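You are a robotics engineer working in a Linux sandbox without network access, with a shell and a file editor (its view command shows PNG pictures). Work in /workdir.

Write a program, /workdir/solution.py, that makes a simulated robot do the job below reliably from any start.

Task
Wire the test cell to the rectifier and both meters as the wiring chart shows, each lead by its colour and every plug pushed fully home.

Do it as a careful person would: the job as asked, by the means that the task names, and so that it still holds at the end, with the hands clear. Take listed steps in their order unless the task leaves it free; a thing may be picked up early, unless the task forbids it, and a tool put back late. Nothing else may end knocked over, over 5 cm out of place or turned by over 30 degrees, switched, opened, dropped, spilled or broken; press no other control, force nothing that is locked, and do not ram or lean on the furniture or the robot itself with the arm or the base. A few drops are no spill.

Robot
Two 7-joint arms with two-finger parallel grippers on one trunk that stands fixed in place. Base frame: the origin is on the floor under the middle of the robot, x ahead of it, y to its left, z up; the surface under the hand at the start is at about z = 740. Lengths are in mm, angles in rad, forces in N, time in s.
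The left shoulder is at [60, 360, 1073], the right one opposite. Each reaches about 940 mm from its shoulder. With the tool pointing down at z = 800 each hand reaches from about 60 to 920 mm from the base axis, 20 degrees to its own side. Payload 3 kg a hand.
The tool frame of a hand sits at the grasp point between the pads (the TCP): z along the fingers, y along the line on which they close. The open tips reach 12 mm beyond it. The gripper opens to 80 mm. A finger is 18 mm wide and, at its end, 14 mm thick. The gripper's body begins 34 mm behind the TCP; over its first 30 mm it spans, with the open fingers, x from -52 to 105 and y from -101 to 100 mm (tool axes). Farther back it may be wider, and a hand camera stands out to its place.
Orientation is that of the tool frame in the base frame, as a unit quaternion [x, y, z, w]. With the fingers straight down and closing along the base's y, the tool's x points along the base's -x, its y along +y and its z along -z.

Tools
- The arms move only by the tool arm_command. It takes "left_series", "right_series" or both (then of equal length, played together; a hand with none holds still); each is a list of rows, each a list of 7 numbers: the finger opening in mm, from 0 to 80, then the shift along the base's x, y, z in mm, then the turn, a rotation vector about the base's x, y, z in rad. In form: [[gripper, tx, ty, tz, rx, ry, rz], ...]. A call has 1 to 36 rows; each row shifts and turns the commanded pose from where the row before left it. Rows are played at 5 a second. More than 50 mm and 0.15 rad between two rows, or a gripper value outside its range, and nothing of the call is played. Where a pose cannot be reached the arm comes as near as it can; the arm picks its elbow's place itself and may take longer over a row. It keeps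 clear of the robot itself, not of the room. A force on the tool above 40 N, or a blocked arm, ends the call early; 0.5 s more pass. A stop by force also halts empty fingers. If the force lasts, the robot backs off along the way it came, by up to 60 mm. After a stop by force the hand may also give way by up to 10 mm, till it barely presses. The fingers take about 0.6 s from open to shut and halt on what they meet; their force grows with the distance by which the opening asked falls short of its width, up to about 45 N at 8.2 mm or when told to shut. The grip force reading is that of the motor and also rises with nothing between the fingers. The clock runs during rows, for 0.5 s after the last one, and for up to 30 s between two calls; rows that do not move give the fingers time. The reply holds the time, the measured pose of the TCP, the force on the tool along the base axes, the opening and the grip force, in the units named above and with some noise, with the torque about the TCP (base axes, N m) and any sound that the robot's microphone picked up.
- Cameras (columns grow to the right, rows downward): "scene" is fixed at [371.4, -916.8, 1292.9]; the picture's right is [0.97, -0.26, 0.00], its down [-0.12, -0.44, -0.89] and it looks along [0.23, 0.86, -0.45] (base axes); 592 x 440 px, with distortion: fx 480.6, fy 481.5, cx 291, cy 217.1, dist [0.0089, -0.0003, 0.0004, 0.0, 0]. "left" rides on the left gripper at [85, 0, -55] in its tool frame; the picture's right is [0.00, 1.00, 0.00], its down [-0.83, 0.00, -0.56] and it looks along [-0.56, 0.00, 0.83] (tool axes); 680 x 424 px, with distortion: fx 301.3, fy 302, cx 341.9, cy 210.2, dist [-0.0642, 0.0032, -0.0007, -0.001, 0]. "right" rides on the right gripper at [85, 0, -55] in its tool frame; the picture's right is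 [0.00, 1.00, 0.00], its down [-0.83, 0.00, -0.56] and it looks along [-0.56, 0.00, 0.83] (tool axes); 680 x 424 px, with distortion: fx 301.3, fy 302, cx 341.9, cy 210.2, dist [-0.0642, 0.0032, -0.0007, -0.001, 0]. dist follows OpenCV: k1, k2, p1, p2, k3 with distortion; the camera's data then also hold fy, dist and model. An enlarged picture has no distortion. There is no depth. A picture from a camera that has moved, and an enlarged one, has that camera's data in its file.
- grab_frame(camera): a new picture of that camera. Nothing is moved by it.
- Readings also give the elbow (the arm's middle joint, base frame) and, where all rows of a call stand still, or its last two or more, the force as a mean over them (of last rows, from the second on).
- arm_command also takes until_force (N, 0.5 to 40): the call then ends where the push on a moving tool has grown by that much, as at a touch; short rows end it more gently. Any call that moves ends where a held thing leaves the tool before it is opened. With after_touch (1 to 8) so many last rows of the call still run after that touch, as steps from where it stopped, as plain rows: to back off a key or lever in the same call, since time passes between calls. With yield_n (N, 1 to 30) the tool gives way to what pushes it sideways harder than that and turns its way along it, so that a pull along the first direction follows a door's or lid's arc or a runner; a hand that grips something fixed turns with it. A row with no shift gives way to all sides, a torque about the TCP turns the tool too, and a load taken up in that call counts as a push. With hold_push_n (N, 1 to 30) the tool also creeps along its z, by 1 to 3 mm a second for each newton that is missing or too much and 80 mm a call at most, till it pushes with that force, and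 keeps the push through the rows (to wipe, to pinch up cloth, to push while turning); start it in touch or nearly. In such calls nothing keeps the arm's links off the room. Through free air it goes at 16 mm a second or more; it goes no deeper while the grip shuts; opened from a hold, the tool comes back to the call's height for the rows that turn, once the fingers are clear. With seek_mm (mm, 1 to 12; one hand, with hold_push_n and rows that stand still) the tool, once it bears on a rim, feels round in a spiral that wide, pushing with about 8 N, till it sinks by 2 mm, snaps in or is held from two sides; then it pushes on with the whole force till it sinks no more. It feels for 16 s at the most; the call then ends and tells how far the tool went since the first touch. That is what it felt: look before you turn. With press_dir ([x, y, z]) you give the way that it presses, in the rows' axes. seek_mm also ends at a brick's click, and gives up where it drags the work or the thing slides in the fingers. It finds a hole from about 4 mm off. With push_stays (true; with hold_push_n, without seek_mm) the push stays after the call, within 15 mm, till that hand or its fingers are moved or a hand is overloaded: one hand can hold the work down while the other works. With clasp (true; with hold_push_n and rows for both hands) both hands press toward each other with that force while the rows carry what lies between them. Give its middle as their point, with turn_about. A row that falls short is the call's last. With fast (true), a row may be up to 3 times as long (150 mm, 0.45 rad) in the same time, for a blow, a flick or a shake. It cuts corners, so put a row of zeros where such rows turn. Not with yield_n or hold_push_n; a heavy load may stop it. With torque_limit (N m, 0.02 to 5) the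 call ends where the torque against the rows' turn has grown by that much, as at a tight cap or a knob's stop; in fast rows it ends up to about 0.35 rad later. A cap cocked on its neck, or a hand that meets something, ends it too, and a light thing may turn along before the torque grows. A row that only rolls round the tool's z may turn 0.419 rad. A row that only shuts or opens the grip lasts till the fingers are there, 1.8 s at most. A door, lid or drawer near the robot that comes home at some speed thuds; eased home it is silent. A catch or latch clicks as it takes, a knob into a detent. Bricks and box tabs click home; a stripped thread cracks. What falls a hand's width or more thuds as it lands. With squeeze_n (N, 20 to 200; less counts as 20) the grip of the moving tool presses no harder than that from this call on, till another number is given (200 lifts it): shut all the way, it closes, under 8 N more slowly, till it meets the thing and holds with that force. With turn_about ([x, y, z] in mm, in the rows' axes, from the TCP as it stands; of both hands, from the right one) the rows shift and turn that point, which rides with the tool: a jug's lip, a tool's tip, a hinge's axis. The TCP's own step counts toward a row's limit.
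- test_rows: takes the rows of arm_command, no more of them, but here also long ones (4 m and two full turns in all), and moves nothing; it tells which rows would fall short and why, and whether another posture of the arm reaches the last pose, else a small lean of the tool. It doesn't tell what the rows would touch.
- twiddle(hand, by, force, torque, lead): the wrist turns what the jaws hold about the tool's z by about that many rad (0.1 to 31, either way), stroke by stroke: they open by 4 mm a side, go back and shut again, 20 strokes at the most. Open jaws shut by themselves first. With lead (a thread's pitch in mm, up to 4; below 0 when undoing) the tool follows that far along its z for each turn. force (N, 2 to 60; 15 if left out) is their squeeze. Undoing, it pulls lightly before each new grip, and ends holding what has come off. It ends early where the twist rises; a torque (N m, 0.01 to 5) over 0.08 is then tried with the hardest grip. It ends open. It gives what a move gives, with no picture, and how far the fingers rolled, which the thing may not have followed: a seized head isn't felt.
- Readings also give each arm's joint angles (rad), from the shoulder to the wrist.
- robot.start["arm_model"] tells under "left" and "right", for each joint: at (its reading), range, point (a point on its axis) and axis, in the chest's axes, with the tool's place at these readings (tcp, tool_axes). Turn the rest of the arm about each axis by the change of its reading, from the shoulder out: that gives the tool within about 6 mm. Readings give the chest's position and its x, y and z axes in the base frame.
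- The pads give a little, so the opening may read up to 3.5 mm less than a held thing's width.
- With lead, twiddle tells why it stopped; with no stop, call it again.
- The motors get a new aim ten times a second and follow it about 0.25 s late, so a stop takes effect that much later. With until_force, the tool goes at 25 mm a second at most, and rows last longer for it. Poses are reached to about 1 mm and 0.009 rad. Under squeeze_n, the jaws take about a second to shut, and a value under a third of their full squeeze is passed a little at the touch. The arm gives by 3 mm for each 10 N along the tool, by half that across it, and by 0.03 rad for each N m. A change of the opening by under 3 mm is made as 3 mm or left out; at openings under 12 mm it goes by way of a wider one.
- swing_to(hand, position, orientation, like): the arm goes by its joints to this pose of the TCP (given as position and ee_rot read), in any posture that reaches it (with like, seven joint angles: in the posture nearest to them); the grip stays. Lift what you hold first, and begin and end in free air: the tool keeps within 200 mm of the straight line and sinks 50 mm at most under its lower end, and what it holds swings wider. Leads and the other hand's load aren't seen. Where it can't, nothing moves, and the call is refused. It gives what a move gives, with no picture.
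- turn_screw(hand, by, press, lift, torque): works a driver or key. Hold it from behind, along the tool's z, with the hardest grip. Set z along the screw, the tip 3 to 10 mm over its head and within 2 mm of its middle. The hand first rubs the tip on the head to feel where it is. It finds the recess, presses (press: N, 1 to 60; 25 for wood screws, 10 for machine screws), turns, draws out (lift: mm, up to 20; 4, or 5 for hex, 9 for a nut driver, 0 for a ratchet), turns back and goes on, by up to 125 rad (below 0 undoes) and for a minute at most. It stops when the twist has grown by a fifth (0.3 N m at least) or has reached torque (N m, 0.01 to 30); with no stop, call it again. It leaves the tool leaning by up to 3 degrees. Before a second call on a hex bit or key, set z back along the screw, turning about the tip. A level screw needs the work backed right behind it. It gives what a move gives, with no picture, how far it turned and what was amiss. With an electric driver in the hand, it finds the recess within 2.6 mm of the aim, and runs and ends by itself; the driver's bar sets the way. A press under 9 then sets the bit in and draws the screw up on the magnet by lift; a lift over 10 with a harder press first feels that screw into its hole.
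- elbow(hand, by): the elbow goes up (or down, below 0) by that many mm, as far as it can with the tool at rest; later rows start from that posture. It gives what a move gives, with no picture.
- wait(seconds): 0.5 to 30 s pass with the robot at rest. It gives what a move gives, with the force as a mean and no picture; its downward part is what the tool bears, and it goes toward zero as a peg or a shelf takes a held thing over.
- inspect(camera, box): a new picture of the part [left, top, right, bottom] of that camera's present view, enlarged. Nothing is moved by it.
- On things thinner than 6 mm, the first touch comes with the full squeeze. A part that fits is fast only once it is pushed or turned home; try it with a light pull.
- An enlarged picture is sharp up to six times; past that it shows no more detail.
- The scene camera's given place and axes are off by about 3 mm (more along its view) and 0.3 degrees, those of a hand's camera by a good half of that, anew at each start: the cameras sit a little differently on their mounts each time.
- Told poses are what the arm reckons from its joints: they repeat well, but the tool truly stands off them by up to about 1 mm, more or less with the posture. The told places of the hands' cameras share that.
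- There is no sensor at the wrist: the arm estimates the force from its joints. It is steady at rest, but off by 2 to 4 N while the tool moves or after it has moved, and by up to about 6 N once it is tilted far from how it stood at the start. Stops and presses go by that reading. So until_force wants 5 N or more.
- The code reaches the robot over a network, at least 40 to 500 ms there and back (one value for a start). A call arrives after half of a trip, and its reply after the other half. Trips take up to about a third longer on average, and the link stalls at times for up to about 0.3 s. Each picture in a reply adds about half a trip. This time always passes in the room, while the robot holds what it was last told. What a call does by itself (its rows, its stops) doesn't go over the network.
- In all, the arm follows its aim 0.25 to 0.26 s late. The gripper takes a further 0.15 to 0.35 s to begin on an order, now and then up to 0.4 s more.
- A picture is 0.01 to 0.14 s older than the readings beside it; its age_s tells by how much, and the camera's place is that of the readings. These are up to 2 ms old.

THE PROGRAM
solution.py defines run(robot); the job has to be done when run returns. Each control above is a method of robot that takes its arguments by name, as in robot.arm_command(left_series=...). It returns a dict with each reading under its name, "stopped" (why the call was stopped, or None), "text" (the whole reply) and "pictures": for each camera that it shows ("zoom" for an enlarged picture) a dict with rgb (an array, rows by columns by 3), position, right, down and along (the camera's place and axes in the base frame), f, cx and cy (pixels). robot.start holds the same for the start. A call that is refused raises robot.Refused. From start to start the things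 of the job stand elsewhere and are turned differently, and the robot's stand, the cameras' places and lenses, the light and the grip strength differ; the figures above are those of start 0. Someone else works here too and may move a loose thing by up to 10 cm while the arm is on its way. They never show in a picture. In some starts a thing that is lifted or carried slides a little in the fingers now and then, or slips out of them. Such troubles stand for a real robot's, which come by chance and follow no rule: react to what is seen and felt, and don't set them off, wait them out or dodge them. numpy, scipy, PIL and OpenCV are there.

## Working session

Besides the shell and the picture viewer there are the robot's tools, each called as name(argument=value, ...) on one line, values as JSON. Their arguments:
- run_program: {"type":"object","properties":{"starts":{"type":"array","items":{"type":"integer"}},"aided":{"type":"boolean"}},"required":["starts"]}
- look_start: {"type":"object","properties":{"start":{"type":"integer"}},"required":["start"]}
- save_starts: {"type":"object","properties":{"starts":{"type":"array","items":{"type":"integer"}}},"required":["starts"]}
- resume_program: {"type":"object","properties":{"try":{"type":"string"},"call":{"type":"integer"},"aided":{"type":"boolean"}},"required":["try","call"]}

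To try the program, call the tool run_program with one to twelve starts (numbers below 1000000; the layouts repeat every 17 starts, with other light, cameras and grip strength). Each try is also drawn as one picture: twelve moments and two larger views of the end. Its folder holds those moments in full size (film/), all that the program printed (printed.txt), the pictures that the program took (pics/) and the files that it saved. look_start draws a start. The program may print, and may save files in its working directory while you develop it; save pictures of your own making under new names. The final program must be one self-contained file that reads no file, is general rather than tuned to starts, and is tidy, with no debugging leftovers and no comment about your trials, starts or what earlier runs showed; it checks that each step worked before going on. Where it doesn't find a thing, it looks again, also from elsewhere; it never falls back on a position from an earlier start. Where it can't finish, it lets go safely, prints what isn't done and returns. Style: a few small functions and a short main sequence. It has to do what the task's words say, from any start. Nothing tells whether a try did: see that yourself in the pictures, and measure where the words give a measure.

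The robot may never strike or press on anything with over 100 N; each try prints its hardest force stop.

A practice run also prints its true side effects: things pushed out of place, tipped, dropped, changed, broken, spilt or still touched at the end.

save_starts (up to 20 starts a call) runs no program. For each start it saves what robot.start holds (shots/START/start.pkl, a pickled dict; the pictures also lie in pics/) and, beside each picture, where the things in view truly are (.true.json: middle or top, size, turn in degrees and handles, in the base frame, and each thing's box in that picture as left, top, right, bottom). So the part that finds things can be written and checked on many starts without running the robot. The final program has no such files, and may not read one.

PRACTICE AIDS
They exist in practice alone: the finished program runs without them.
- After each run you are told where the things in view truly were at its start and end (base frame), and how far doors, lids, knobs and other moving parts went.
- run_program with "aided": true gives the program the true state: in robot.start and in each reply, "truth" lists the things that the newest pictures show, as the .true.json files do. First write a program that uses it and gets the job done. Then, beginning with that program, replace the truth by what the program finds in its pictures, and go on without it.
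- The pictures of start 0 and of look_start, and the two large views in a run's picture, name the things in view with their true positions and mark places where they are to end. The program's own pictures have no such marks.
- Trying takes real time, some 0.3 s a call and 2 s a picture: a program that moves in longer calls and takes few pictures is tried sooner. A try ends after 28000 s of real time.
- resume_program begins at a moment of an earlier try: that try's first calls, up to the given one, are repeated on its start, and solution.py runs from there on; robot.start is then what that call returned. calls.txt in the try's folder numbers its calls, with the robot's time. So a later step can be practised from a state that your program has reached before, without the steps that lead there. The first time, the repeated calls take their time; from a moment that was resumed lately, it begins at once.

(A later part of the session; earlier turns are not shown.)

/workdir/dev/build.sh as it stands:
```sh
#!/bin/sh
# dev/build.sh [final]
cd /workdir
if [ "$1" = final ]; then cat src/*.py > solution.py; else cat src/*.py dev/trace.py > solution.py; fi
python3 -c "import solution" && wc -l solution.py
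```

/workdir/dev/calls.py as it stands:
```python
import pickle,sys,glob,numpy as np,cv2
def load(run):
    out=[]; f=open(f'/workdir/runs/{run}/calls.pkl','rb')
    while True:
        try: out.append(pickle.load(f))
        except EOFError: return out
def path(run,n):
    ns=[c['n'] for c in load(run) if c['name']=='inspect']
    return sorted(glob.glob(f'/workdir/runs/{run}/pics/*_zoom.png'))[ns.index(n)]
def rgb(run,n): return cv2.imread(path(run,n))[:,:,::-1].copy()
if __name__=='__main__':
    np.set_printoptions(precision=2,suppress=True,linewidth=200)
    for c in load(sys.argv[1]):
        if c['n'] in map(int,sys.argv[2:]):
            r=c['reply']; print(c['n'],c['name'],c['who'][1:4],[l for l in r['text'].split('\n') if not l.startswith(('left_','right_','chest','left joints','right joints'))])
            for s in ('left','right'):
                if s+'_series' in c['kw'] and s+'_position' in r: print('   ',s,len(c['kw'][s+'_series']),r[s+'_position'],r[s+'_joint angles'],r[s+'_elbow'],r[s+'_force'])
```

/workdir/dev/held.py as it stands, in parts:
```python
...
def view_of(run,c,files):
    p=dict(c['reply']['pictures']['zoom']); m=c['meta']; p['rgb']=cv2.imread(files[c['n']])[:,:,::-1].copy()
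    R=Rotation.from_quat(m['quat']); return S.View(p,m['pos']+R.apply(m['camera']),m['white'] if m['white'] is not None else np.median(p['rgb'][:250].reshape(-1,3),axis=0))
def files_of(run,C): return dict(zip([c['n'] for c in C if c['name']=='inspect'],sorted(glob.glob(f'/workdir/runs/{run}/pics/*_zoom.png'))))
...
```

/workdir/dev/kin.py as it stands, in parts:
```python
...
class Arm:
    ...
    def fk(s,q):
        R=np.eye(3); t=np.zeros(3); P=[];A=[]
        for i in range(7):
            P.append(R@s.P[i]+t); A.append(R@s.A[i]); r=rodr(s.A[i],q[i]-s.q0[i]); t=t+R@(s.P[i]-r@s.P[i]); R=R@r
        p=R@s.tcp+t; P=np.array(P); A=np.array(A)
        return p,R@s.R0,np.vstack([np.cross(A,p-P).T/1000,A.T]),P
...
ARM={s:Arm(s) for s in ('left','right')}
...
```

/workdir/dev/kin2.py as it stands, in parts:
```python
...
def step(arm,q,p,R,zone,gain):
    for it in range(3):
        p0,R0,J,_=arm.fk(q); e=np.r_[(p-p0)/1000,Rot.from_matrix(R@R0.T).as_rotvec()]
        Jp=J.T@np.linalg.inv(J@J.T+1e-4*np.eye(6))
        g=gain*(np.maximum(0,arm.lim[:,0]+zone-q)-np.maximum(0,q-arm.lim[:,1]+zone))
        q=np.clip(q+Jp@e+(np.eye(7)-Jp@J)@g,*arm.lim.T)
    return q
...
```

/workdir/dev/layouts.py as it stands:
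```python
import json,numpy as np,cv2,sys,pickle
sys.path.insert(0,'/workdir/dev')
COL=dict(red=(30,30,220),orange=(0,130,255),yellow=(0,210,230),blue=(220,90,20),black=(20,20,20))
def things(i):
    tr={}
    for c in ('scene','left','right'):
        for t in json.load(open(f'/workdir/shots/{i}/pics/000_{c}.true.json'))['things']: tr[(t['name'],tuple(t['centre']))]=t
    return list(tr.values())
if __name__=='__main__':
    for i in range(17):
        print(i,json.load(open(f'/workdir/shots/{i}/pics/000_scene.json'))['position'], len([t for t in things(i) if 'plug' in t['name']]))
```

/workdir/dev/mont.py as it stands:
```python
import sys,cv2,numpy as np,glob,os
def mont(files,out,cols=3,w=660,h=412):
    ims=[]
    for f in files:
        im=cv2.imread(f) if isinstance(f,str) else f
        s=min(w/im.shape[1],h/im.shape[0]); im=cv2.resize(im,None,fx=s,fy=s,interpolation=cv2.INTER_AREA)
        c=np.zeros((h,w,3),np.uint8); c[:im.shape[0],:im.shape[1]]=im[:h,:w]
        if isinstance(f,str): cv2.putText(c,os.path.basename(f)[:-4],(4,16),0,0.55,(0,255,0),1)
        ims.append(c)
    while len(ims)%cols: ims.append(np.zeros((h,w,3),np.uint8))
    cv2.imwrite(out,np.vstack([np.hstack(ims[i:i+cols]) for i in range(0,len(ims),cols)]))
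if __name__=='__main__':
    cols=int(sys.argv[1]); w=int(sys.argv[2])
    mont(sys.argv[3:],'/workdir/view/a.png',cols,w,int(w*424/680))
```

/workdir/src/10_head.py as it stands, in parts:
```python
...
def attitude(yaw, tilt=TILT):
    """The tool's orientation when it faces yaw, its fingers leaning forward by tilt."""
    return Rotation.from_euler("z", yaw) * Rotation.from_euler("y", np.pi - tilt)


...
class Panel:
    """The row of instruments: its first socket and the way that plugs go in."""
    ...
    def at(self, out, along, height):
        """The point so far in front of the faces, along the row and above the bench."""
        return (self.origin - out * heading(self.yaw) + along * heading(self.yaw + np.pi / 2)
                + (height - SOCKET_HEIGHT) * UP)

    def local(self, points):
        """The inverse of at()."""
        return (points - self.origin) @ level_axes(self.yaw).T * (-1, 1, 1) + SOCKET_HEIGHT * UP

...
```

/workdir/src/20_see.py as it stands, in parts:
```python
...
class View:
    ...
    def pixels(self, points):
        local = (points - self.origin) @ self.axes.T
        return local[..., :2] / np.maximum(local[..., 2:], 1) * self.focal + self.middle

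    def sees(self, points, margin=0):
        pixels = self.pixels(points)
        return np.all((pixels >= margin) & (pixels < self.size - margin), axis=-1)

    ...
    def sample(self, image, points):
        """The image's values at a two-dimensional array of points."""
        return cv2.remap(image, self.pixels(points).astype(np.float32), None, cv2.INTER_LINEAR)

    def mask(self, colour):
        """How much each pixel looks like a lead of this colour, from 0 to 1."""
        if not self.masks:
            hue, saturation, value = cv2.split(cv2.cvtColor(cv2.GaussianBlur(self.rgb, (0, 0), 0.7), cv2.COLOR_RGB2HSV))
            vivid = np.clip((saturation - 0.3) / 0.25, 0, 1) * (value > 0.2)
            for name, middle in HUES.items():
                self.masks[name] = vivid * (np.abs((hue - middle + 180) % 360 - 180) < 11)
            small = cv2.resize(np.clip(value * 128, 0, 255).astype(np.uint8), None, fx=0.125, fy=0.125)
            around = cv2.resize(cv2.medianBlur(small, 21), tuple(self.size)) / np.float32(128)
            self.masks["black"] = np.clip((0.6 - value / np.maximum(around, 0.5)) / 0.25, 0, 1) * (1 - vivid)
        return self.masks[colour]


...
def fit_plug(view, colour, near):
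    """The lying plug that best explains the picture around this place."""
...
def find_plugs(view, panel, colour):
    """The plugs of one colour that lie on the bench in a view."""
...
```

View /workdir/view/a.png

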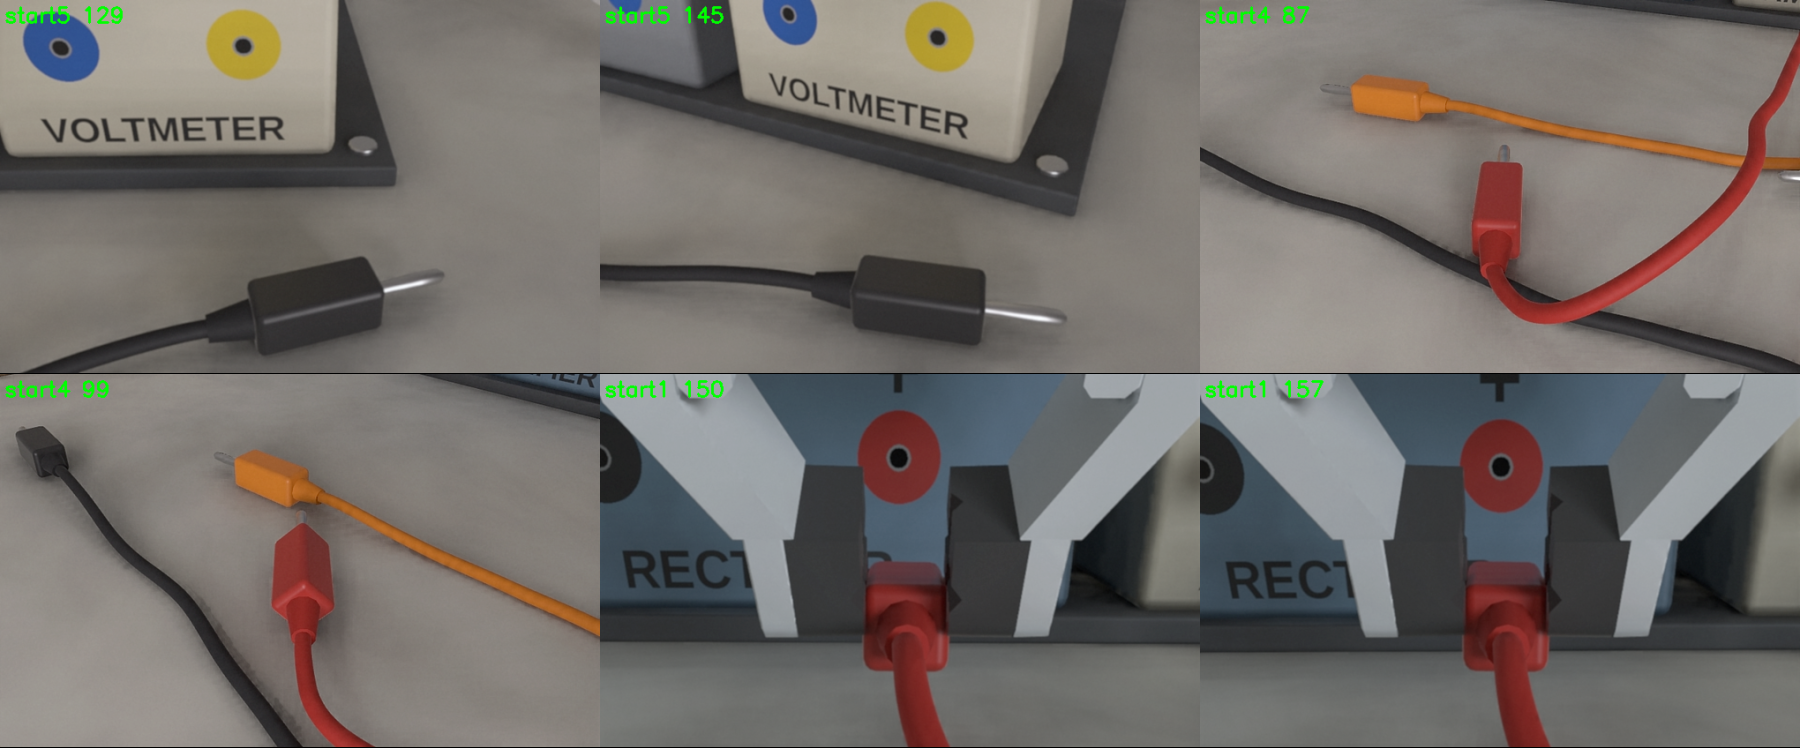

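```bash
cd /workdir && ls dev/kin*; cat dev/kin.py; sed -n 1,60p dev/kin3.py 2>/dev/null || true; grep -h "" /dev/null; python3 - <<'EOF'
import sys; sys.path.insert(0,'/workdir/dev')
from calls import *
np.set_printoptions(precision=2,suppress=True,linewidth=220)
C=load('009_start0')
for c in C:
    if c['name']!='inspect' and c['name']!='test_rows' and 12<=c['n']<=50 and ('left_series' in c['kw'] or c['kw'].get('hand')=='left') and 'push_home' not in c['who']:
        r=c['reply']; print(c['n'],c['name'][:5],c['who'][1:3],np.array(r['left_position']).round(),np.array(r['left_joint angles']),np.array(r['left_elbow']).round(),r['time'])
EOF
```

```text
dev/kin.py
dev/kin2.py
dev/kin3.py
dev/kin4.py
dev/kin5.py
import sys,pickle,numpy as np; sys.path.insert(0,'/workdir/dev')
from scipy.spatial.transform import Rotation as Rot
from calls import load
np.set_printoptions(precision=2,suppress=True,linewidth=200)
M=pickle.load(open('/workdir/shots/0/start.pkl','rb'))['arm_model']
def rodr(a,t):
    K=np.array([[0,-a[2],a[1]],[a[2],0,-a[0]],[-a[1],a[0],0]]); return np.eye(3)+np.sin(t)*K+(1-np.cos(t))*K@K
class Arm:
    def __init__(s,side):
        m=M[side]; s.q0=np.array(m['at']); s.P=np.array(m['point'])+[0,0,1073]; s.A=np.array(m['axis']); s.A/=np.linalg.norm(s.A,axis=1)[:,None]
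        s.tcp=np.array(m['tcp'])+[0,0,1073]; s.R0=np.array(m['tool_axes']).T; s.lim=np.array(m['range'])
    def fk(s,q):
        R=np.eye(3); t=np.zeros(3); P=[];A=[]
        for i in range(7):
            P.append(R@s.P[i]+t); A.append(R@s.A[i]); r=rodr(s.A[i],q[i]-s.q0[i]); t=t+R@(s.P[i]-r@s.P[i]); R=R@r
        p=R@s.tcp+t; P=np.array(P); A=np.array(A)
        return p,R@s.R0,np.vstack([np.cross(A,p-P).T/1000,A.T]),P
    def track(s,q,p,R,lam=1e-4,W=np.ones(7),n=3):
        for _ in range(n):
            p0,R0,J,_=s.fk(q); e=np.r_[(p-p0)/1000,Rot.from_matrix(R@R0.T).as_rotvec()]
            JW=J*W; q=np.clip(q+JW.T@np.linalg.solve(JW@J.T+lam*np.eye(6),e),*s.lim.T)
        return q
ARM={s:Arm(s) for s in ('left','right')}
if __name__=='__main__':
    C=load(sys.argv[1]); last={}
    for c in C:
        r=c['reply']
        for side,arm in ARM.items():
            if side+'_joint angles' not in r: continue
            q1=np.array(r[side+'_joint angles'])
            if c['name']=='arm_command' and side+'_series' in c['kw'] and side in last and not r['stopped']:
                q=last[side].copy(); p,R,_,_=arm.fk(q); rows=np.array(c['kw'][side+'_series'])
                if np.abs(q1-q).max()>0.3:
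                    for row in rows:
                        for k in range(2): p=p+row[1:4]/2; R=Rot.from_rotvec(row[4:]/2).as_matrix()@R; q=arm.track(q,p,R)
                    print(c['n'],side[0],c['who'][1][:7],last[side],'->',q1,'err',(q-q1)[[0,2,4]],'elbow',np.round(r[side+'_elbow']))
            last[side]=q1
import sys,json; sys.path.insert(0,'dev'); sys.path.insert(0,'.')
from kin2 import *
import solution as S, t6
from solution import attitude,raised,DEG,UP,Plug,replace
def follow(arm,q,way,res=40):
    p,R,_,_=arm.fk(q); R=Rot.from_matrix(R); worst=9; short=0; qs=[]
    for g,F in way:
        tw=(F*R.inv()).as_rotvec(); n=int(np.ceil(max(1,np.linalg.norm(g-p)/res,np.linalg.norm(tw)/0.12)))
        for k in range(1,n+1):
            pp=p+(g-p)*k/n; q=step(arm,q,pp,(Rot.from_rotvec(tw*k/n)*R).as_matrix(),0.3,0.3)
            m=np.minimum(q-arm.lim[:,0],arm.lim[:,1]-q); m[5]+=0.15; worst=min(worst,m.min()); short=max(short,np.linalg.norm(arm.fk(q)[0]-pp))
        p,R=g,F; qs.append(q)
    return (worst if short<4 else -1),qs
def tasks():
    rng=np.random.default_rng(0)
    for i in range(17):
        job=t6.job_of(i); S._T['job']=job; o=S.wiring_order(job)
        for n,c in enumerate(o):
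            j=job.once_wired(o[:n]); r=S.best_route(j,c)
            if not r: continue
            hand,grip,idx=r; yield i,j,c,hand,grip,idx
            out,al=S.landing(j,c,idx)[1]; side=1 if idx==min(S.sockets_of(c)) else -1
            j2=replace(j,home=j.home|{idx},plugs=[Plug(c,j.panel.at(out+rng.uniform(-20,30),al,6.5),side*rng.uniform(50,100)*DEG)])
            r=S.best_route(j2,c)
            if r: yield (i,j2,c,*r)
def way_of(job,c,grip,idx):
    m=S.held_middle(job,grip); home=S.facing_socket(job,idx,m,-18)
    return [raised(grip.pose,150),grip.pose,*S.carrying_way(job,grip.pose,c,idx),S.facing_socket(job,idx,m,55,-20),home,(home[0]+[-20,0,110],home[1])]
def posture(arm,pose,phi):
    q=arm.q0+np.array([phi,0.6,-phi,-0.3,0,-0.3,0]); p,R,_,_=arm.fk(q)
    return follow(arm,q,[pose])[1][0]
if __name__=='__main__':
    T=list(tasks()); pickle.dump([(i,c,h.side,way_of(j,c,g,idx),len(j.open_sockets(c)),idx,j.panel.origin) for i,j,c,h,g,idx in T],open('dev/tasks.pkl','wb')); print(len(T))
13 swing ['come_clear', 'survey'] [ 540.  200. 1080.] [ 0.27 -0.05  0.03  2.08  0.04  1.25  0.28] [ 123.  340. 1393.] 19.1
17 arm_c ['look_closely', 'g'] [660.  -5. 830.] [ 0.35  0.7   0.2   1.92  0.01  0.05 -0.29] [ 304.  253. 1261.] 25.8
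19 arm_c ['go', 'take'] [660.  -4. 776.] [ 0.36  0.83  0.19  1.87  0.   -0.02 -0.29] [ 324.  245. 1226.] 27.6
20 arm_c ['feel', 'take'] [661.  -4. 759.] [ 0.36  0.87  0.18  1.85  0.   -0.04 -0.3 ] [ 330.  242. 1214.] 29.4
21 arm_c ['set_jaws', 'close_on'] [661.  -4. 759.] [ 0.36  0.87  0.18  1.85  0.   -0.04 -0.3 ] [ 330.  242. 1214.] 31.0
22 arm_c ['draw', 'carry'] [ 610.   -3. 1121.] [ 0.29  0.09  0.29  2.    0.1   0.58 -0.24] [ 157.  307. 1380.] 46.4
23 arm_c ['go', 'carry'] [ 593.  244. 1119.] [ 0.05 -0.25  0.17  2.38 -0.12  0.53  0.3 ] [  61.  346. 1399.] 49.2
24 arm_c ['go', 'carry'] [ 593.  245. 1051.] [ 0.01 -0.15  0.2   2.47 -0.21  0.35  0.4 ] [  93.  343. 1397.] 50.6
25 arm_c ['go', 'carry'] [592. 107. 828.] [ 0.34  0.48  0.02  2.16 -1.39  0.17  1.7 ] [ 267.  285. 1315.] 53.6
26 arm_c ['go', 'take_aim'] [640. 105. 780.] [ 0.32  0.69  0.01  1.96 -1.37  0.15  1.66] [ 311.  277. 1265.] 54.8
33 arm_c ['set_jaws', 'release'] [709. 106. 800.] [ 0.17  0.76  0.18  1.8  -1.01  0.29  1.2 ] [ 331.  300. 1245.] 83.4
34 arm_c ['release', 'plug_in'] [689. 106. 844.] [ 0.14  0.63  0.22  1.91 -0.97  0.32  1.17] [ 305.  307. 1282.] 84.6
35 arm_c ['come_clear', 'survey'] [600. 106. 915.] [ 0.12  0.29  0.28  2.24 -0.9   0.32  1.19] [ 222.  317. 1353.] 86.2
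36 swing ['come_clear', 'survey'] [ 540.  198. 1082.] [ 0.18 -0.05  0.13  2.08  0.05  1.25  0.29] [ 122.  338. 1393.] 88.5
41 arm_c ['look_closely', 'g'] [492. 247. 829.] [-1.39 -0.93  1.93  2.44  0.7   0.72  1.49] [  87.   79. 1238.] 98.5
43 arm_c ['go', 'take'] [492. 247. 776.] [-1.5  -0.99  2.09  2.39  0.78  0.64  1.48] [ 111.   69. 1212.] 100.2
44 arm_c ['feel', 'take'] [492. 248. 760.] [-1.54 -1.01  2.14  2.37  0.8   0.62  1.48] [ 120.   66. 1203.] 101.8
45 arm_c ['set_jaws', 'close_on'] [492. 248. 760.] [-1.54 -1.01  2.14  2.37  0.8   0.62  1.48] [ 120.   66. 1203.] 103.3
46 arm_c ['draw', 'carry'] [492. 247. 828.] [-1.39 -0.94  1.93  2.43  0.7   0.73  1.48] [  87.   78. 1236.] 107.0
47 arm_c ['go', 'carry'] [610. 204. 827.] [-2.46 -0.5   2.82  2.39  0.27 -0.18  0.15] [ 247.  241. 1313.] 111.2
48 arm_c ['go', 'take_aim'] [640. 203. 780.] [-2.56 -0.67  2.88  2.25  0.12 -0.22  0.28] [ 288.  236. 1271.] 112.4
```

```bash
cd /workdir && sed -n 1,14p dev/kin2.py | cut -c1-200; cat dev/t6.py | cut -c1-220; cat > dev/kin6.py <<'EOF'
import sys; sys.path.insert(0,'/workdir/dev')
from kin2 import *
import glob,os
n=0;bad=0
for d in sorted(glob.glob('/workdir/runs/009*')):
    C=load(os.path.basename(d)); last={}
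    for c in C:
        r=c['reply']
        for side,arm in ARM.items():
            if side+'_joint angles' not in r: continue
            q1=np.array(r[side+'_joint angles'])
            if c['name']=='arm_command' and side+'_series' in c['kw'] and side in last and not r['stopped'] and np.abs(q1-last[side]).max()>0.5:
                q=last[side].copy(); p,R,_,_=arm.fk(q); rows=np.array(c['kw'][side+'_series'])
                for row in rows:
                    for k in range(2): p=p+row[1:4]/2; R=Rot.from_rotvec(row[4:]/2).as_matrix()@R; q=step(arm,q,p,R,0.3,0.3)
                n+=1
                if np.abs(q-q1)[:3].max()>0.8: bad+=1; print(d[-7:],c['n'],side[0],c['who'][1][:7],last[side][:3],'->',q1,'sim',q[:3])
            if c['name']=='swing_to' and c['kw']['hand']==side and 'carry' in c['who']: print('   swing',d[-7:],c['n'],last[side],q1)
            last[side]=q1
print(n,bad)
EOF
python3 dev/kin6.py
```

```text
import sys; sys.path.insert(0,'dev')
from kin import *
def step(arm,q,p,R,zone,gain):
    for it in range(3):
        p0,R0,J,_=arm.fk(q); e=np.r_[(p-p0)/1000,Rot.from_matrix(R@R0.T).as_rotvec()]
        Jp=J.T@np.linalg.inv(J@J.T+1e-4*np.eye(6))
        g=gain*(np.maximum(0,arm.lim[:,0]+zone-q)-np.maximum(0,q-arm.lim[:,1]+zone))
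        q=np.clip(q+Jp@e+(np.eye(7)-Jp@J)@g,*arm.lim.T)
    return q
if __name__=='__main__':
  cases=[]
  for run in ('008_start13','008_start11','008_start15','008_start4'):
    last={}
    for c in load(run):
# offline planner check on the true layouts
import sys,json,pickle,time; sys.path.insert(0,'dev'); sys.path.insert(0,'.')
import layouts, solution as S
from solution import *
S._T['log']=open('/dev/null','w')
P=json.load(open('dev/panels.json'))
class R:
    def test_rows(s,**k): return dict(text='every row is in reach')
def job_of(i):
    st=pickle.load(open(f'shots/{i}/start.pkl','rb')); panel=Panel(np.array([*P[str(i)],788.]),0.)
    job=Job([Hand(R(),s,st) for s in ('left','right')],panel); T=layouts.things(i)
    for c in COLOURS:
        a,b=[np.array(t['centre']) for t in T if t['name']==c+' plug']; u=(b-a)/norm(b-a); cov=np.zeros(CHART.shape[:2],np.float32)
        px=lambda p: tuple(int(v) for v in ((panel.local(p)[:2]-CHART[0,0])/CELL)[::-1])
        cv2.line(cov,px(a),px(b),1,2)
        for p,d in ((a,-u),(b,u)): job.plugs.append(Plug(c,p-4*d,np.arctan2(d[1],d[0]))); cv2.line(cov,px(p-15*d),px(p+7*d),1,8)
        job.cover[c]=cov
    return job
if __name__=='__main__':
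  for i in range(17):
    job=job_of(i); S._T['job']=job
    t=time.process_time(); o=wiring_order(job); t=time.process_time()-t
    r=best_route(job,o[0]) or best_rake(job,o[0])
    print(i,f'{t:.1f}s',*[f"{c[:3]}:{effort(job.once_wired(o[:n]),c):.1f}" for n,c in enumerate(o)],'|',S._fmt(r))
_start0 41 l look_cl [ 0.18 -0.05  0.12] -> [-1.39 -0.93  1.93  2.44  0.7   0.72  1.49] sim [ 0.55  0.27 -0.18]
   swing _start0 89 [ 1.57  0.51 -0.94  1.55  0.08  0.9   0.74] [ 0.9   0.35 -0.1   1.53 -0.39  0.95  1.  ]
_start0 106 l look_cl [ 0.25 -0.05  0.05] -> [-1.29 -0.98  1.96  2.27  0.67  0.81  1.53] sim [ 1.03  0.4  -0.44]
_start0 255 r look_cl [ 0.12 -0.1   0.09] -> [-1.59 -0.62  1.97  2.55  0.28  0.63  1.88] sim [0.17 0.21 0.05]
_start0 296 r look_cl [-0.01 -0.1   0.21] -> [-1.82 -0.79  2.02  2.43  0.47  0.52  1.44] sim [ 0.16  0.3  -0.11]
_start0 319 r look_cl [ 0.07 -0.1   0.14] -> [-1.85 -0.52  2.04  2.7  -0.16  0.    1.37] sim [-0.23  0.21  0.24]
_start1 40 r look_cl [ 0.2  -0.01  0.19] -> [-1.34 -0.88  1.94  2.45  0.63  0.7   1.54] sim [ 0.56  0.26 -0.13]
_start1 86 r look_cl [ 0.22 -0.01  0.17] -> [ 0.97  0.32 -0.76  2.54 -0.92  0.29  2.07] sim [0.14 0.25 0.05]
_start1 142 l look_cl [ 0.08 -0.12  0.04] -> [-1.42 -0.94  1.85  2.48  0.74  0.99  1.9 ] sim [0.19 0.2  0.07]
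_start1 213 l look_cl [ 0.06 -0.12  0.07] -> [-1.49 -0.68  2.05  2.53  0.36  0.34  1.34] sim [0.23 0.27 0.14]
_start1 234 l look_cl [ 0.02 -0.12  0.1 ] -> [ 0.9   0.35 -0.86  2.57 -0.84  0.28  2.07] sim [-0.1   0.24  0.12]
   swing _start1 241 [ 2.43 -0.12 -1.7   1.49 -0.45  1.28  0.77] [ 0.82  0.02 -0.18  1.5  -0.3   1.24  0.68]
   swing start11 24 [ 0.86 -0.69 -0.86  2.52 -0.81  0.73  0.53] [-0.47 -0.49  0.42  2.56  0.4   0.57 -0.33]
start11 41 r look_cl [ 0.07 -0.25  0.15] -> [-1.74 -0.38  1.92  2.74 -0.51  0.27  2.  ] sim [-0.49  0.16  0.57]
start11 87 r look_cl [ 0.08 -0.25  0.14] -> [-1.64 -0.75  2.07  2.68  1.28  0.15  0.3 ] sim [-0.64  0.16  0.55]
   swing start11 115 [ 1.17 -0.1  -0.5   2.16 -0.52  0.74  1.  ] [ 0.03 -0.11  0.61  2.18 -0.36  0.69  0.89]
start11 153 r look_cl [ 0.08 -0.25  0.14] -> [-1.33 -1.03  1.97  2.18  0.69  0.82  1.46] sim [ 0.84  0.43 -0.24]
start11 177 l look_cl [ 0.26 -0.2   0.09] -> [-1.15 -0.85  1.98  2.44  0.6   0.57  1.4 ] sim [0.58 0.28 0.07]
start11 198 l look_cl [ 0.26 -0.2   0.07] -> [-1.33 -0.7   1.95  2.67  0.51  0.38  1.38] sim [0.01 0.18 0.31]
start11 234 r look_cl [ 0.09 -0.25  0.14] -> [-1.17 -1.04  1.91  2.36  0.79  0.83  1.47] sim [ 0.66  0.31 -0.05]
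start15 11 r come_cl [-0.58  0.47  0.39] -> [-1.97  0.84  1.79  2.82 -1.38  0.78  0.97] sim [-0.04 -0.27  0.11]
   swing start15 70 [ 0.84 -0.53 -0.64  2.51 -0.67  0.67  0.65] [ 0.55 -0.46 -0.37  2.54 -0.46  0.59  0.5 ]
start15 87 l look_cl [ 0.34 -0.19  0.01] -> [-1.25 -0.89  1.85  2.53  0.71  0.95  1.9 ] sim [0.09 0.18 0.31]
start15 108 r look_cl [-0.03 -0.25  0.24] -> [-1.85 -0.42  2.03  2.65 -0.4   0.29  1.91] sim [-0.36  0.21  0.44]
start15 116 r go [-0.23 -0.46  0.19] -> [-0.62  0.62  0.95  2.35 -1.83  0.56  1.81] sim [-2.01 -0.5   2.42]
start15 152 r look_cl [-0.07 -0.25  0.28] -> [-1.33 -1.03  1.97  2.2   0.7   0.8   1.45] sim [ 0.73  0.41 -0.13]
   swing start15 159 [-0.57 -0.5   1.01  2.32  0.33  0.68  0.26] [ 0.48 -0.26  0.03  2.32 -0.35  0.68  0.73]
start15 176 r look_cl [-0.04 -0.25  0.25] -> [-1.04 -1.09  1.88  2.34  0.82  0.94  1.54] sim [0.69 0.3  0.02]
   swing start15 204 [ 1.86  0.33 -1.28  1.34  0.02  1.31  0.67] [ 1.1   0.14 -0.3   1.33 -0.31  1.34  0.84]
start15 221 r look_cl [-0.04 -0.25  0.26] -> [-1.24 -0.75  2.1   2.4   0.37  0.39  1.34] sim [0.35 0.37 0.36]
   swing _start4 24 [ 1.32 -0.87 -1.    2.47 -1.12  0.99  0.92] [ 0.55 -0.46 -0.39  2.54 -0.46  0.59  0.48]
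_start4 41 r look_cl [ 0.24 -0.2   0.09] -> [-1.54 -0.47  1.94  2.68 -0.06  0.46  1.97] sim [-0.12  0.16  0.37]
   swing _start4 69 [ 1.29 -0.68 -0.92  2.45 -0.99  0.86  0.94] [ 0.55 -0.41 -0.3   2.51 -0.43  0.59  0.56]
_start4 86 l look_cl [ 0.14 -0.24  0.1 ] -> [-1.47 -0.59  1.79  2.73 -1.17 -0.22  2.08] sim [-0.98  0.39  1.24]
_start4 98 l look_cl [ 0.11 -0.24  0.13] -> [-1.42 -0.52  1.96  2.76 -0.04  0.1   1.48] sim [-0.32  0.19  0.64]
_start4 155 r look_cl [ 0.24 -0.2   0.09] -> [-1.33 -0.37  1.78  2.82 -0.56  0.24  2.06] sim [-0.45  0.11  0.78]
   swing _start4 183 [ 1.46  0.44 -0.66  1.51 -0.14  0.95  0.95] [ 0.96  0.37 -0.04  1.49 -0.43  1.01  1.1 ]
_start4 200 l look_cl [ 0.1  -0.24  0.14] -> [-1.15 -0.88  1.92  2.5   0.66  0.68  1.53] sim [0.3  0.24 0.26]
_start4 221 l look_cl [ 0.11 -0.24  0.12] -> [-1.73 -0.39  1.83  2.8  -0.68  0.18  2.05] sim [-0.64  0.13  0.64]
   swing _start4 228 [-0.85 -0.18  1.48  1.52 -0.12  1.24  0.68] [ 0.05  0.    0.72  1.51 -0.35  1.28  0.81]
   swing _start5 24 [ 1.21  0.35 -0.61  1.64 -0.13  0.82  0.74] [ 0.64  0.29  0.05  1.63 -0.41  0.87  0.89]
   swing _start5 82 [ 0.73 -0.15 -0.61  2.25 -0.27  0.54  0.31] [ 0.48 -0.13 -0.36  2.26 -0.2   0.53  0.25]
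_start5 99 l look_cl [ 0.22  0.05 -0.02] -> [ 1.6   1.05 -1.23  2.32  0.79  0.82  1.41] sim [ 0.79  0.37 -0.52]
   swing _start5 356 [ 1.5  -0.46 -1.27  2.2  -0.82  0.74  0.69] [ 0.54 -0.14 -0.41  2.26 -0.23  0.54  0.29]
269 30
```

```bash
cd /workdir && cat > dev/blk.py <<'EOF'
import sys; sys.path.insert(0,'/workdir/dev')
from held import *
from mont import mont
import numpy as np, os
ims=[]
def raw(f):
    while f.__closure__: f=[c.cell_contents for c in f.__closure__ if callable(c.cell_contents)][0]
    return f
for d in sorted(glob.glob('/workdir/runs/009*')):
    run=os.path.basename(d); C=load(run); F=files_of(run,C); last=None
    for c in C:
        if c['name']=='inspect' and 'look_closely' in c['who']:
            m=c['meta']; T=c['reply']['truth']; T=T['things'] if isinstance(T,dict) else T
            t=min((t for t in T if 'plug' in t['name']),key=lambda t:np.linalg.norm((t['centre']-m['pos'])[:2]))
            if t['name']!='black plug' or t['centre']==last: continue
            last=t['centre']; v=view_of(run,c,F); near=np.array(t['centre'],float); near[2]=746.5
            p=S.fit_plug(v,'black',near); px=v.pixels(p.centre+[0,0,6]).astype(int); val=cv2.GaussianBlur(v.rgb.max(2),(0,0),3)
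            print(run[4:],c['n'],'match %.2f'%p.match,'top %.2f'%val[px[1],px[0]],'bench %.2f'%np.median(val),m['white'])
            a=np.clip(v.rgb[:,:,::-1]*170,0,255).astype(np.uint8); a[...,2]=np.maximum(a[...,2],(v.mask('black')*200).astype(np.uint8)); ims.append(a[::-1,::-1].copy())
mont(ims,'/workdir/view/a.png',5,340,212)
EOF
python3 dev/blk.py
```

```text
start0 129 match 0.68 top 0.22 bench 0.74 [136. 131. 120.]
start0 152 match 0.81 top 0.28 bench 0.94 [143. 137. 126.]
start1 235 match 0.75 top 0.26 bench 0.96 [111. 112. 108.]
start1 259 match 0.85 top 0.18 bench 0.80 [115. 116. 111.]
start11 199 match 0.75 top 0.25 bench 0.88 [141. 127. 112.]
start11 223 match 0.78 top 0.20 bench 0.79 [124. 113.  98.]
start11 235 match 0.75 top 0.20 bench 0.91 [117. 106.  92.]
start15 198 match 0.80 top 0.25 bench 0.88 [127. 119. 108.]
start15 222 match 0.80 top 0.20 bench 0.84 [137. 125. 116.]
start4 222 match 0.79 top 0.26 bench 0.97 [122. 116. 110.]
start4 246 match 0.84 top 0.24 bench 0.87 [144. 135. 126.]
start5 129 match 0.52 top 0.30 bench 0.98 [109. 104.  99.]
start5 293 match 0.70 top 0.28 bench 0.89 [118. 112. 105.]
start5 305 match 0.87 top 0.25 bench 0.96 [127. 120. 113.]
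start5 329 match 0.77 top 0.29 bench 1.02 [120. 113. 106.]
```

View /workdir/view/a.png

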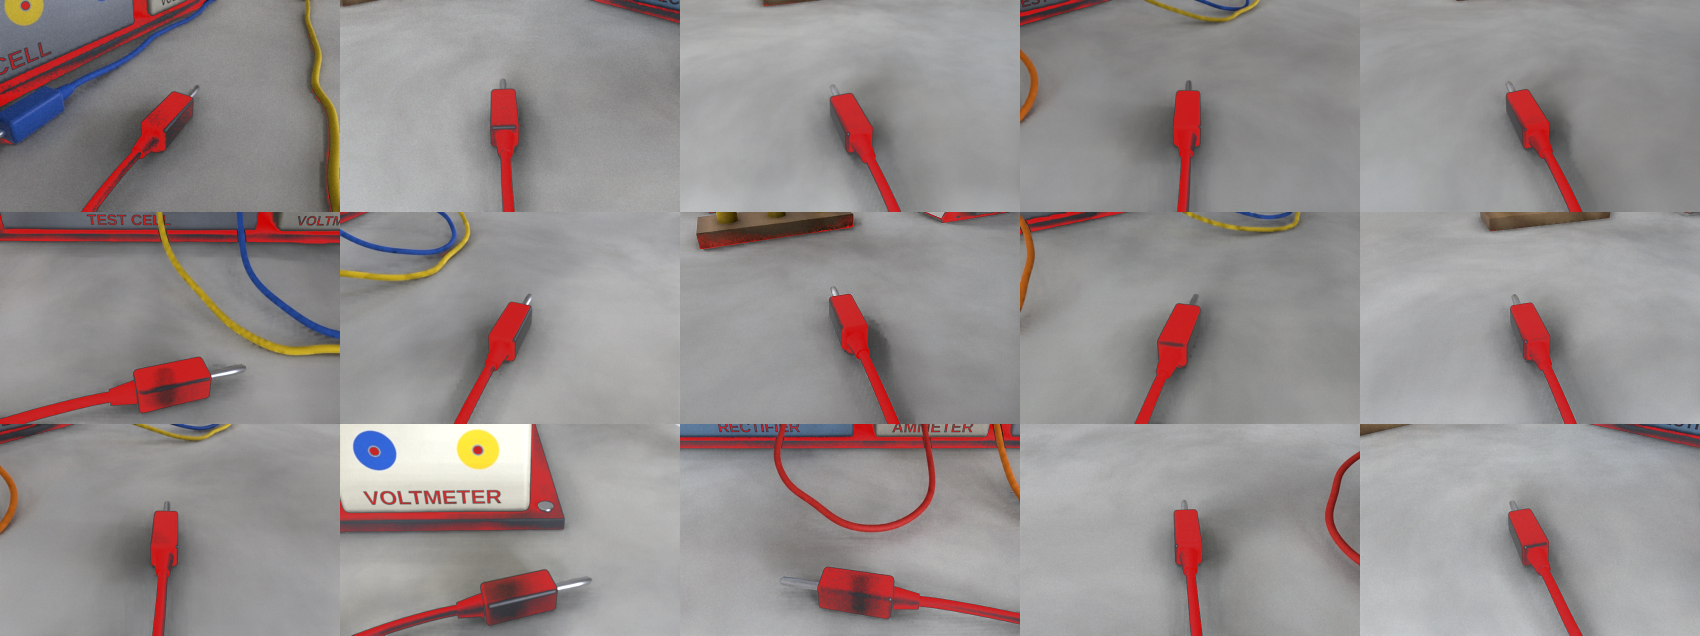

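```bash
cd /workdir && cat > dev/surv.py <<'EOF'
# survey detection against truth, on aided runs
import sys; sys.path.insert(0,'/workdir/dev')
from held import *
import numpy as np, os
M=[];miss=0;false=0;n=0
for d in sorted(glob.glob('/workdir/runs/'+sys.argv[1]+'*')):
    run=os.path.basename(d); C=load(run); F=files_of(run,C); seen=set()
    for c in C:
        if c['name']=='inspect' and 'survey' in c['who'] and 'truth' in c['reply']:
            m=c['meta']; T=c['reply']['truth']; T=T['things'] if isinstance(T,dict) else T; key=(m['side'],tuple(m['home']))
            if key in seen: continue
            seen.add(key); v=view_of(run,c,F); panel=S.Panel(*m['panel'])
            tr=[np.array(t['centre']) for t in T if t['name']=='black plug' and t['centre'][2]<760]
            got=S.find_plugs(v,panel,'black')
            for t in tr:
                if v.sees(t,40):
                    g=[p.match for p in got if np.linalg.norm(p.centre-t)<10]; n+=1
                    if g: M.append(max(g))
                    else: miss+=1; print('miss',run,c['n'],panel.local(t).round())
            for p in got:
                if all(np.linalg.norm(p.centre-t)>10 for t in tr): false+=1; print('false',run,c['n'],panel.local(p.centre).round(),round(p.match,2))
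print(n,'miss',miss,'false',false,'match',np.percentile(M,[0,5,50]).round(2))
EOF
python3 dev/surv.py 009 | tail -8; python3 - <<'EOF'
s=open('/workdir/src/20_see.py').read()
s=s.replace("small = cv2.resize(np.clip(value * 128, 0, 255).astype(np.uint8), None, fx=0.125, fy=0.125)","small = cv2.resize(np.clip(value * 128, 0, 255).astype(np.uint8), tuple((self.size * 36 / self.focal).astype(int)))")
open('/workdir/src/20_see.py','w').write(s)
EOF
sh dev/build.sh; python3 dev/surv.py 009 | tail -8; python3 dev/blk.py | cut -d' ' -f4 | xargs
```

```text
false 009_start15 173 [-32. 825.   6.] 0.63
false 009_start15 174 [262. 218.   6.] 0.63
false 009_start15 218 [-34. 825.   6.] 0.62
false 009_start4 219 [  49. -234.    6.] 0.62
false 009_start4 243 [  50. -233.    6.] 0.63
miss 009_start5 73 [ 56. -25.   6.]
false 009_start5 73 [ 60. -16.   6.] 0.77
91 miss 4 false 14 match [0.7 0.8 0.8]
1006 solution.py
miss 009_start15 173 [157. 704.   6.]
false 009_start15 173 [159. 694.   6.] 0.78
false 009_start15 174 [263. 215.   6.] 0.64
false 009_start4 60 [  48. -235.    6.] 0.62
false 009_start4 243 [  49. -234.    6.] 0.62
miss 009_start5 73 [ 56. -25.   6.]
false 009_start5 73 [ 60. -16.   6.] 0.77
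91 miss 4 false 7 match [0.7 0.8 0.8]
0.81 0.86 0.82 0.90 0.84 0.90 0.80 0.78 0.83 0.85 0.91 0.66 0.89 0.90 0.84
```

```bash
cd /workdir && cat > dev/t7.py <<'EOF'
import sys; sys.path.insert(0,'/workdir/dev')
from held import *
import numpy as np
from kin2 import ARM,step
run='009_start15'; C=load(run); F=files_of(run,C); ims=[]
for c in C:
    if c['name']=='inspect' and c['n'] in (14,15):
        v=view_of(run,c,F); panel=S.Panel(*c['meta']['panel']); al=np.arange(-300,900,1.); h=np.arange(260,0,-1.)
        ims.append(np.clip(v.sample(v.rgb,panel.at(0,al[None,::-1,None],h[:,None,None]))[:,:,::-1]*150,0,255).astype(np.uint8))
im=np.maximum(*ims)
for z in (100,150,200): cv2.line(im,(0,260-z),(1200,260-z),(0,255,0),1)
sc=cv2.resize(cv2.imread('runs/009_start15/film/'+sorted(__import__('os').listdir('runs/009_start15/film'))[5]),None,fx=1,fy=1); print(sc.shape)
sc=cv2.resize(sc,(int(sc.shape[1]*500/sc.shape[0]),500)); out=np.zeros((760,max(1200,sc.shape[1]),3),np.uint8); out[:260,:1200]=im; out[260:,:sc.shape[1]]=sc
cv2.imwrite('view/a.png',out)
arm=ARM['left']
for x,z,t in ((640,1000,0),(640,970,0),(620,1000,-8),(660,1000,0)):
    q=np.array([.1,.3,.1,2.1,0,1,.2])
    for k in range(20): q=step(arm,q,np.array([x,230,z]),S.attitude(0,t*S.DEG).as_matrix(),0,0)
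    print(x,z,t,q.round(2).tolist())
EOF
python3 dev/t7.py
```

```text
(400, 640, 3)
640 1000 0 [0.12, 0.21, 0.11, 1.98, -0.03, 0.95, 0.24]
640 970 0 [0.12, 0.25, 0.1, 2.01, -0.03, 0.88, 0.24]
620 1000 -8 [0.11, 0.23, 0.11, 1.94, 0.01, 1.12, 0.22]
660 1000 0 [0.12, 0.27, 0.1, 1.91, -0.03, 0.97, 0.23]
```

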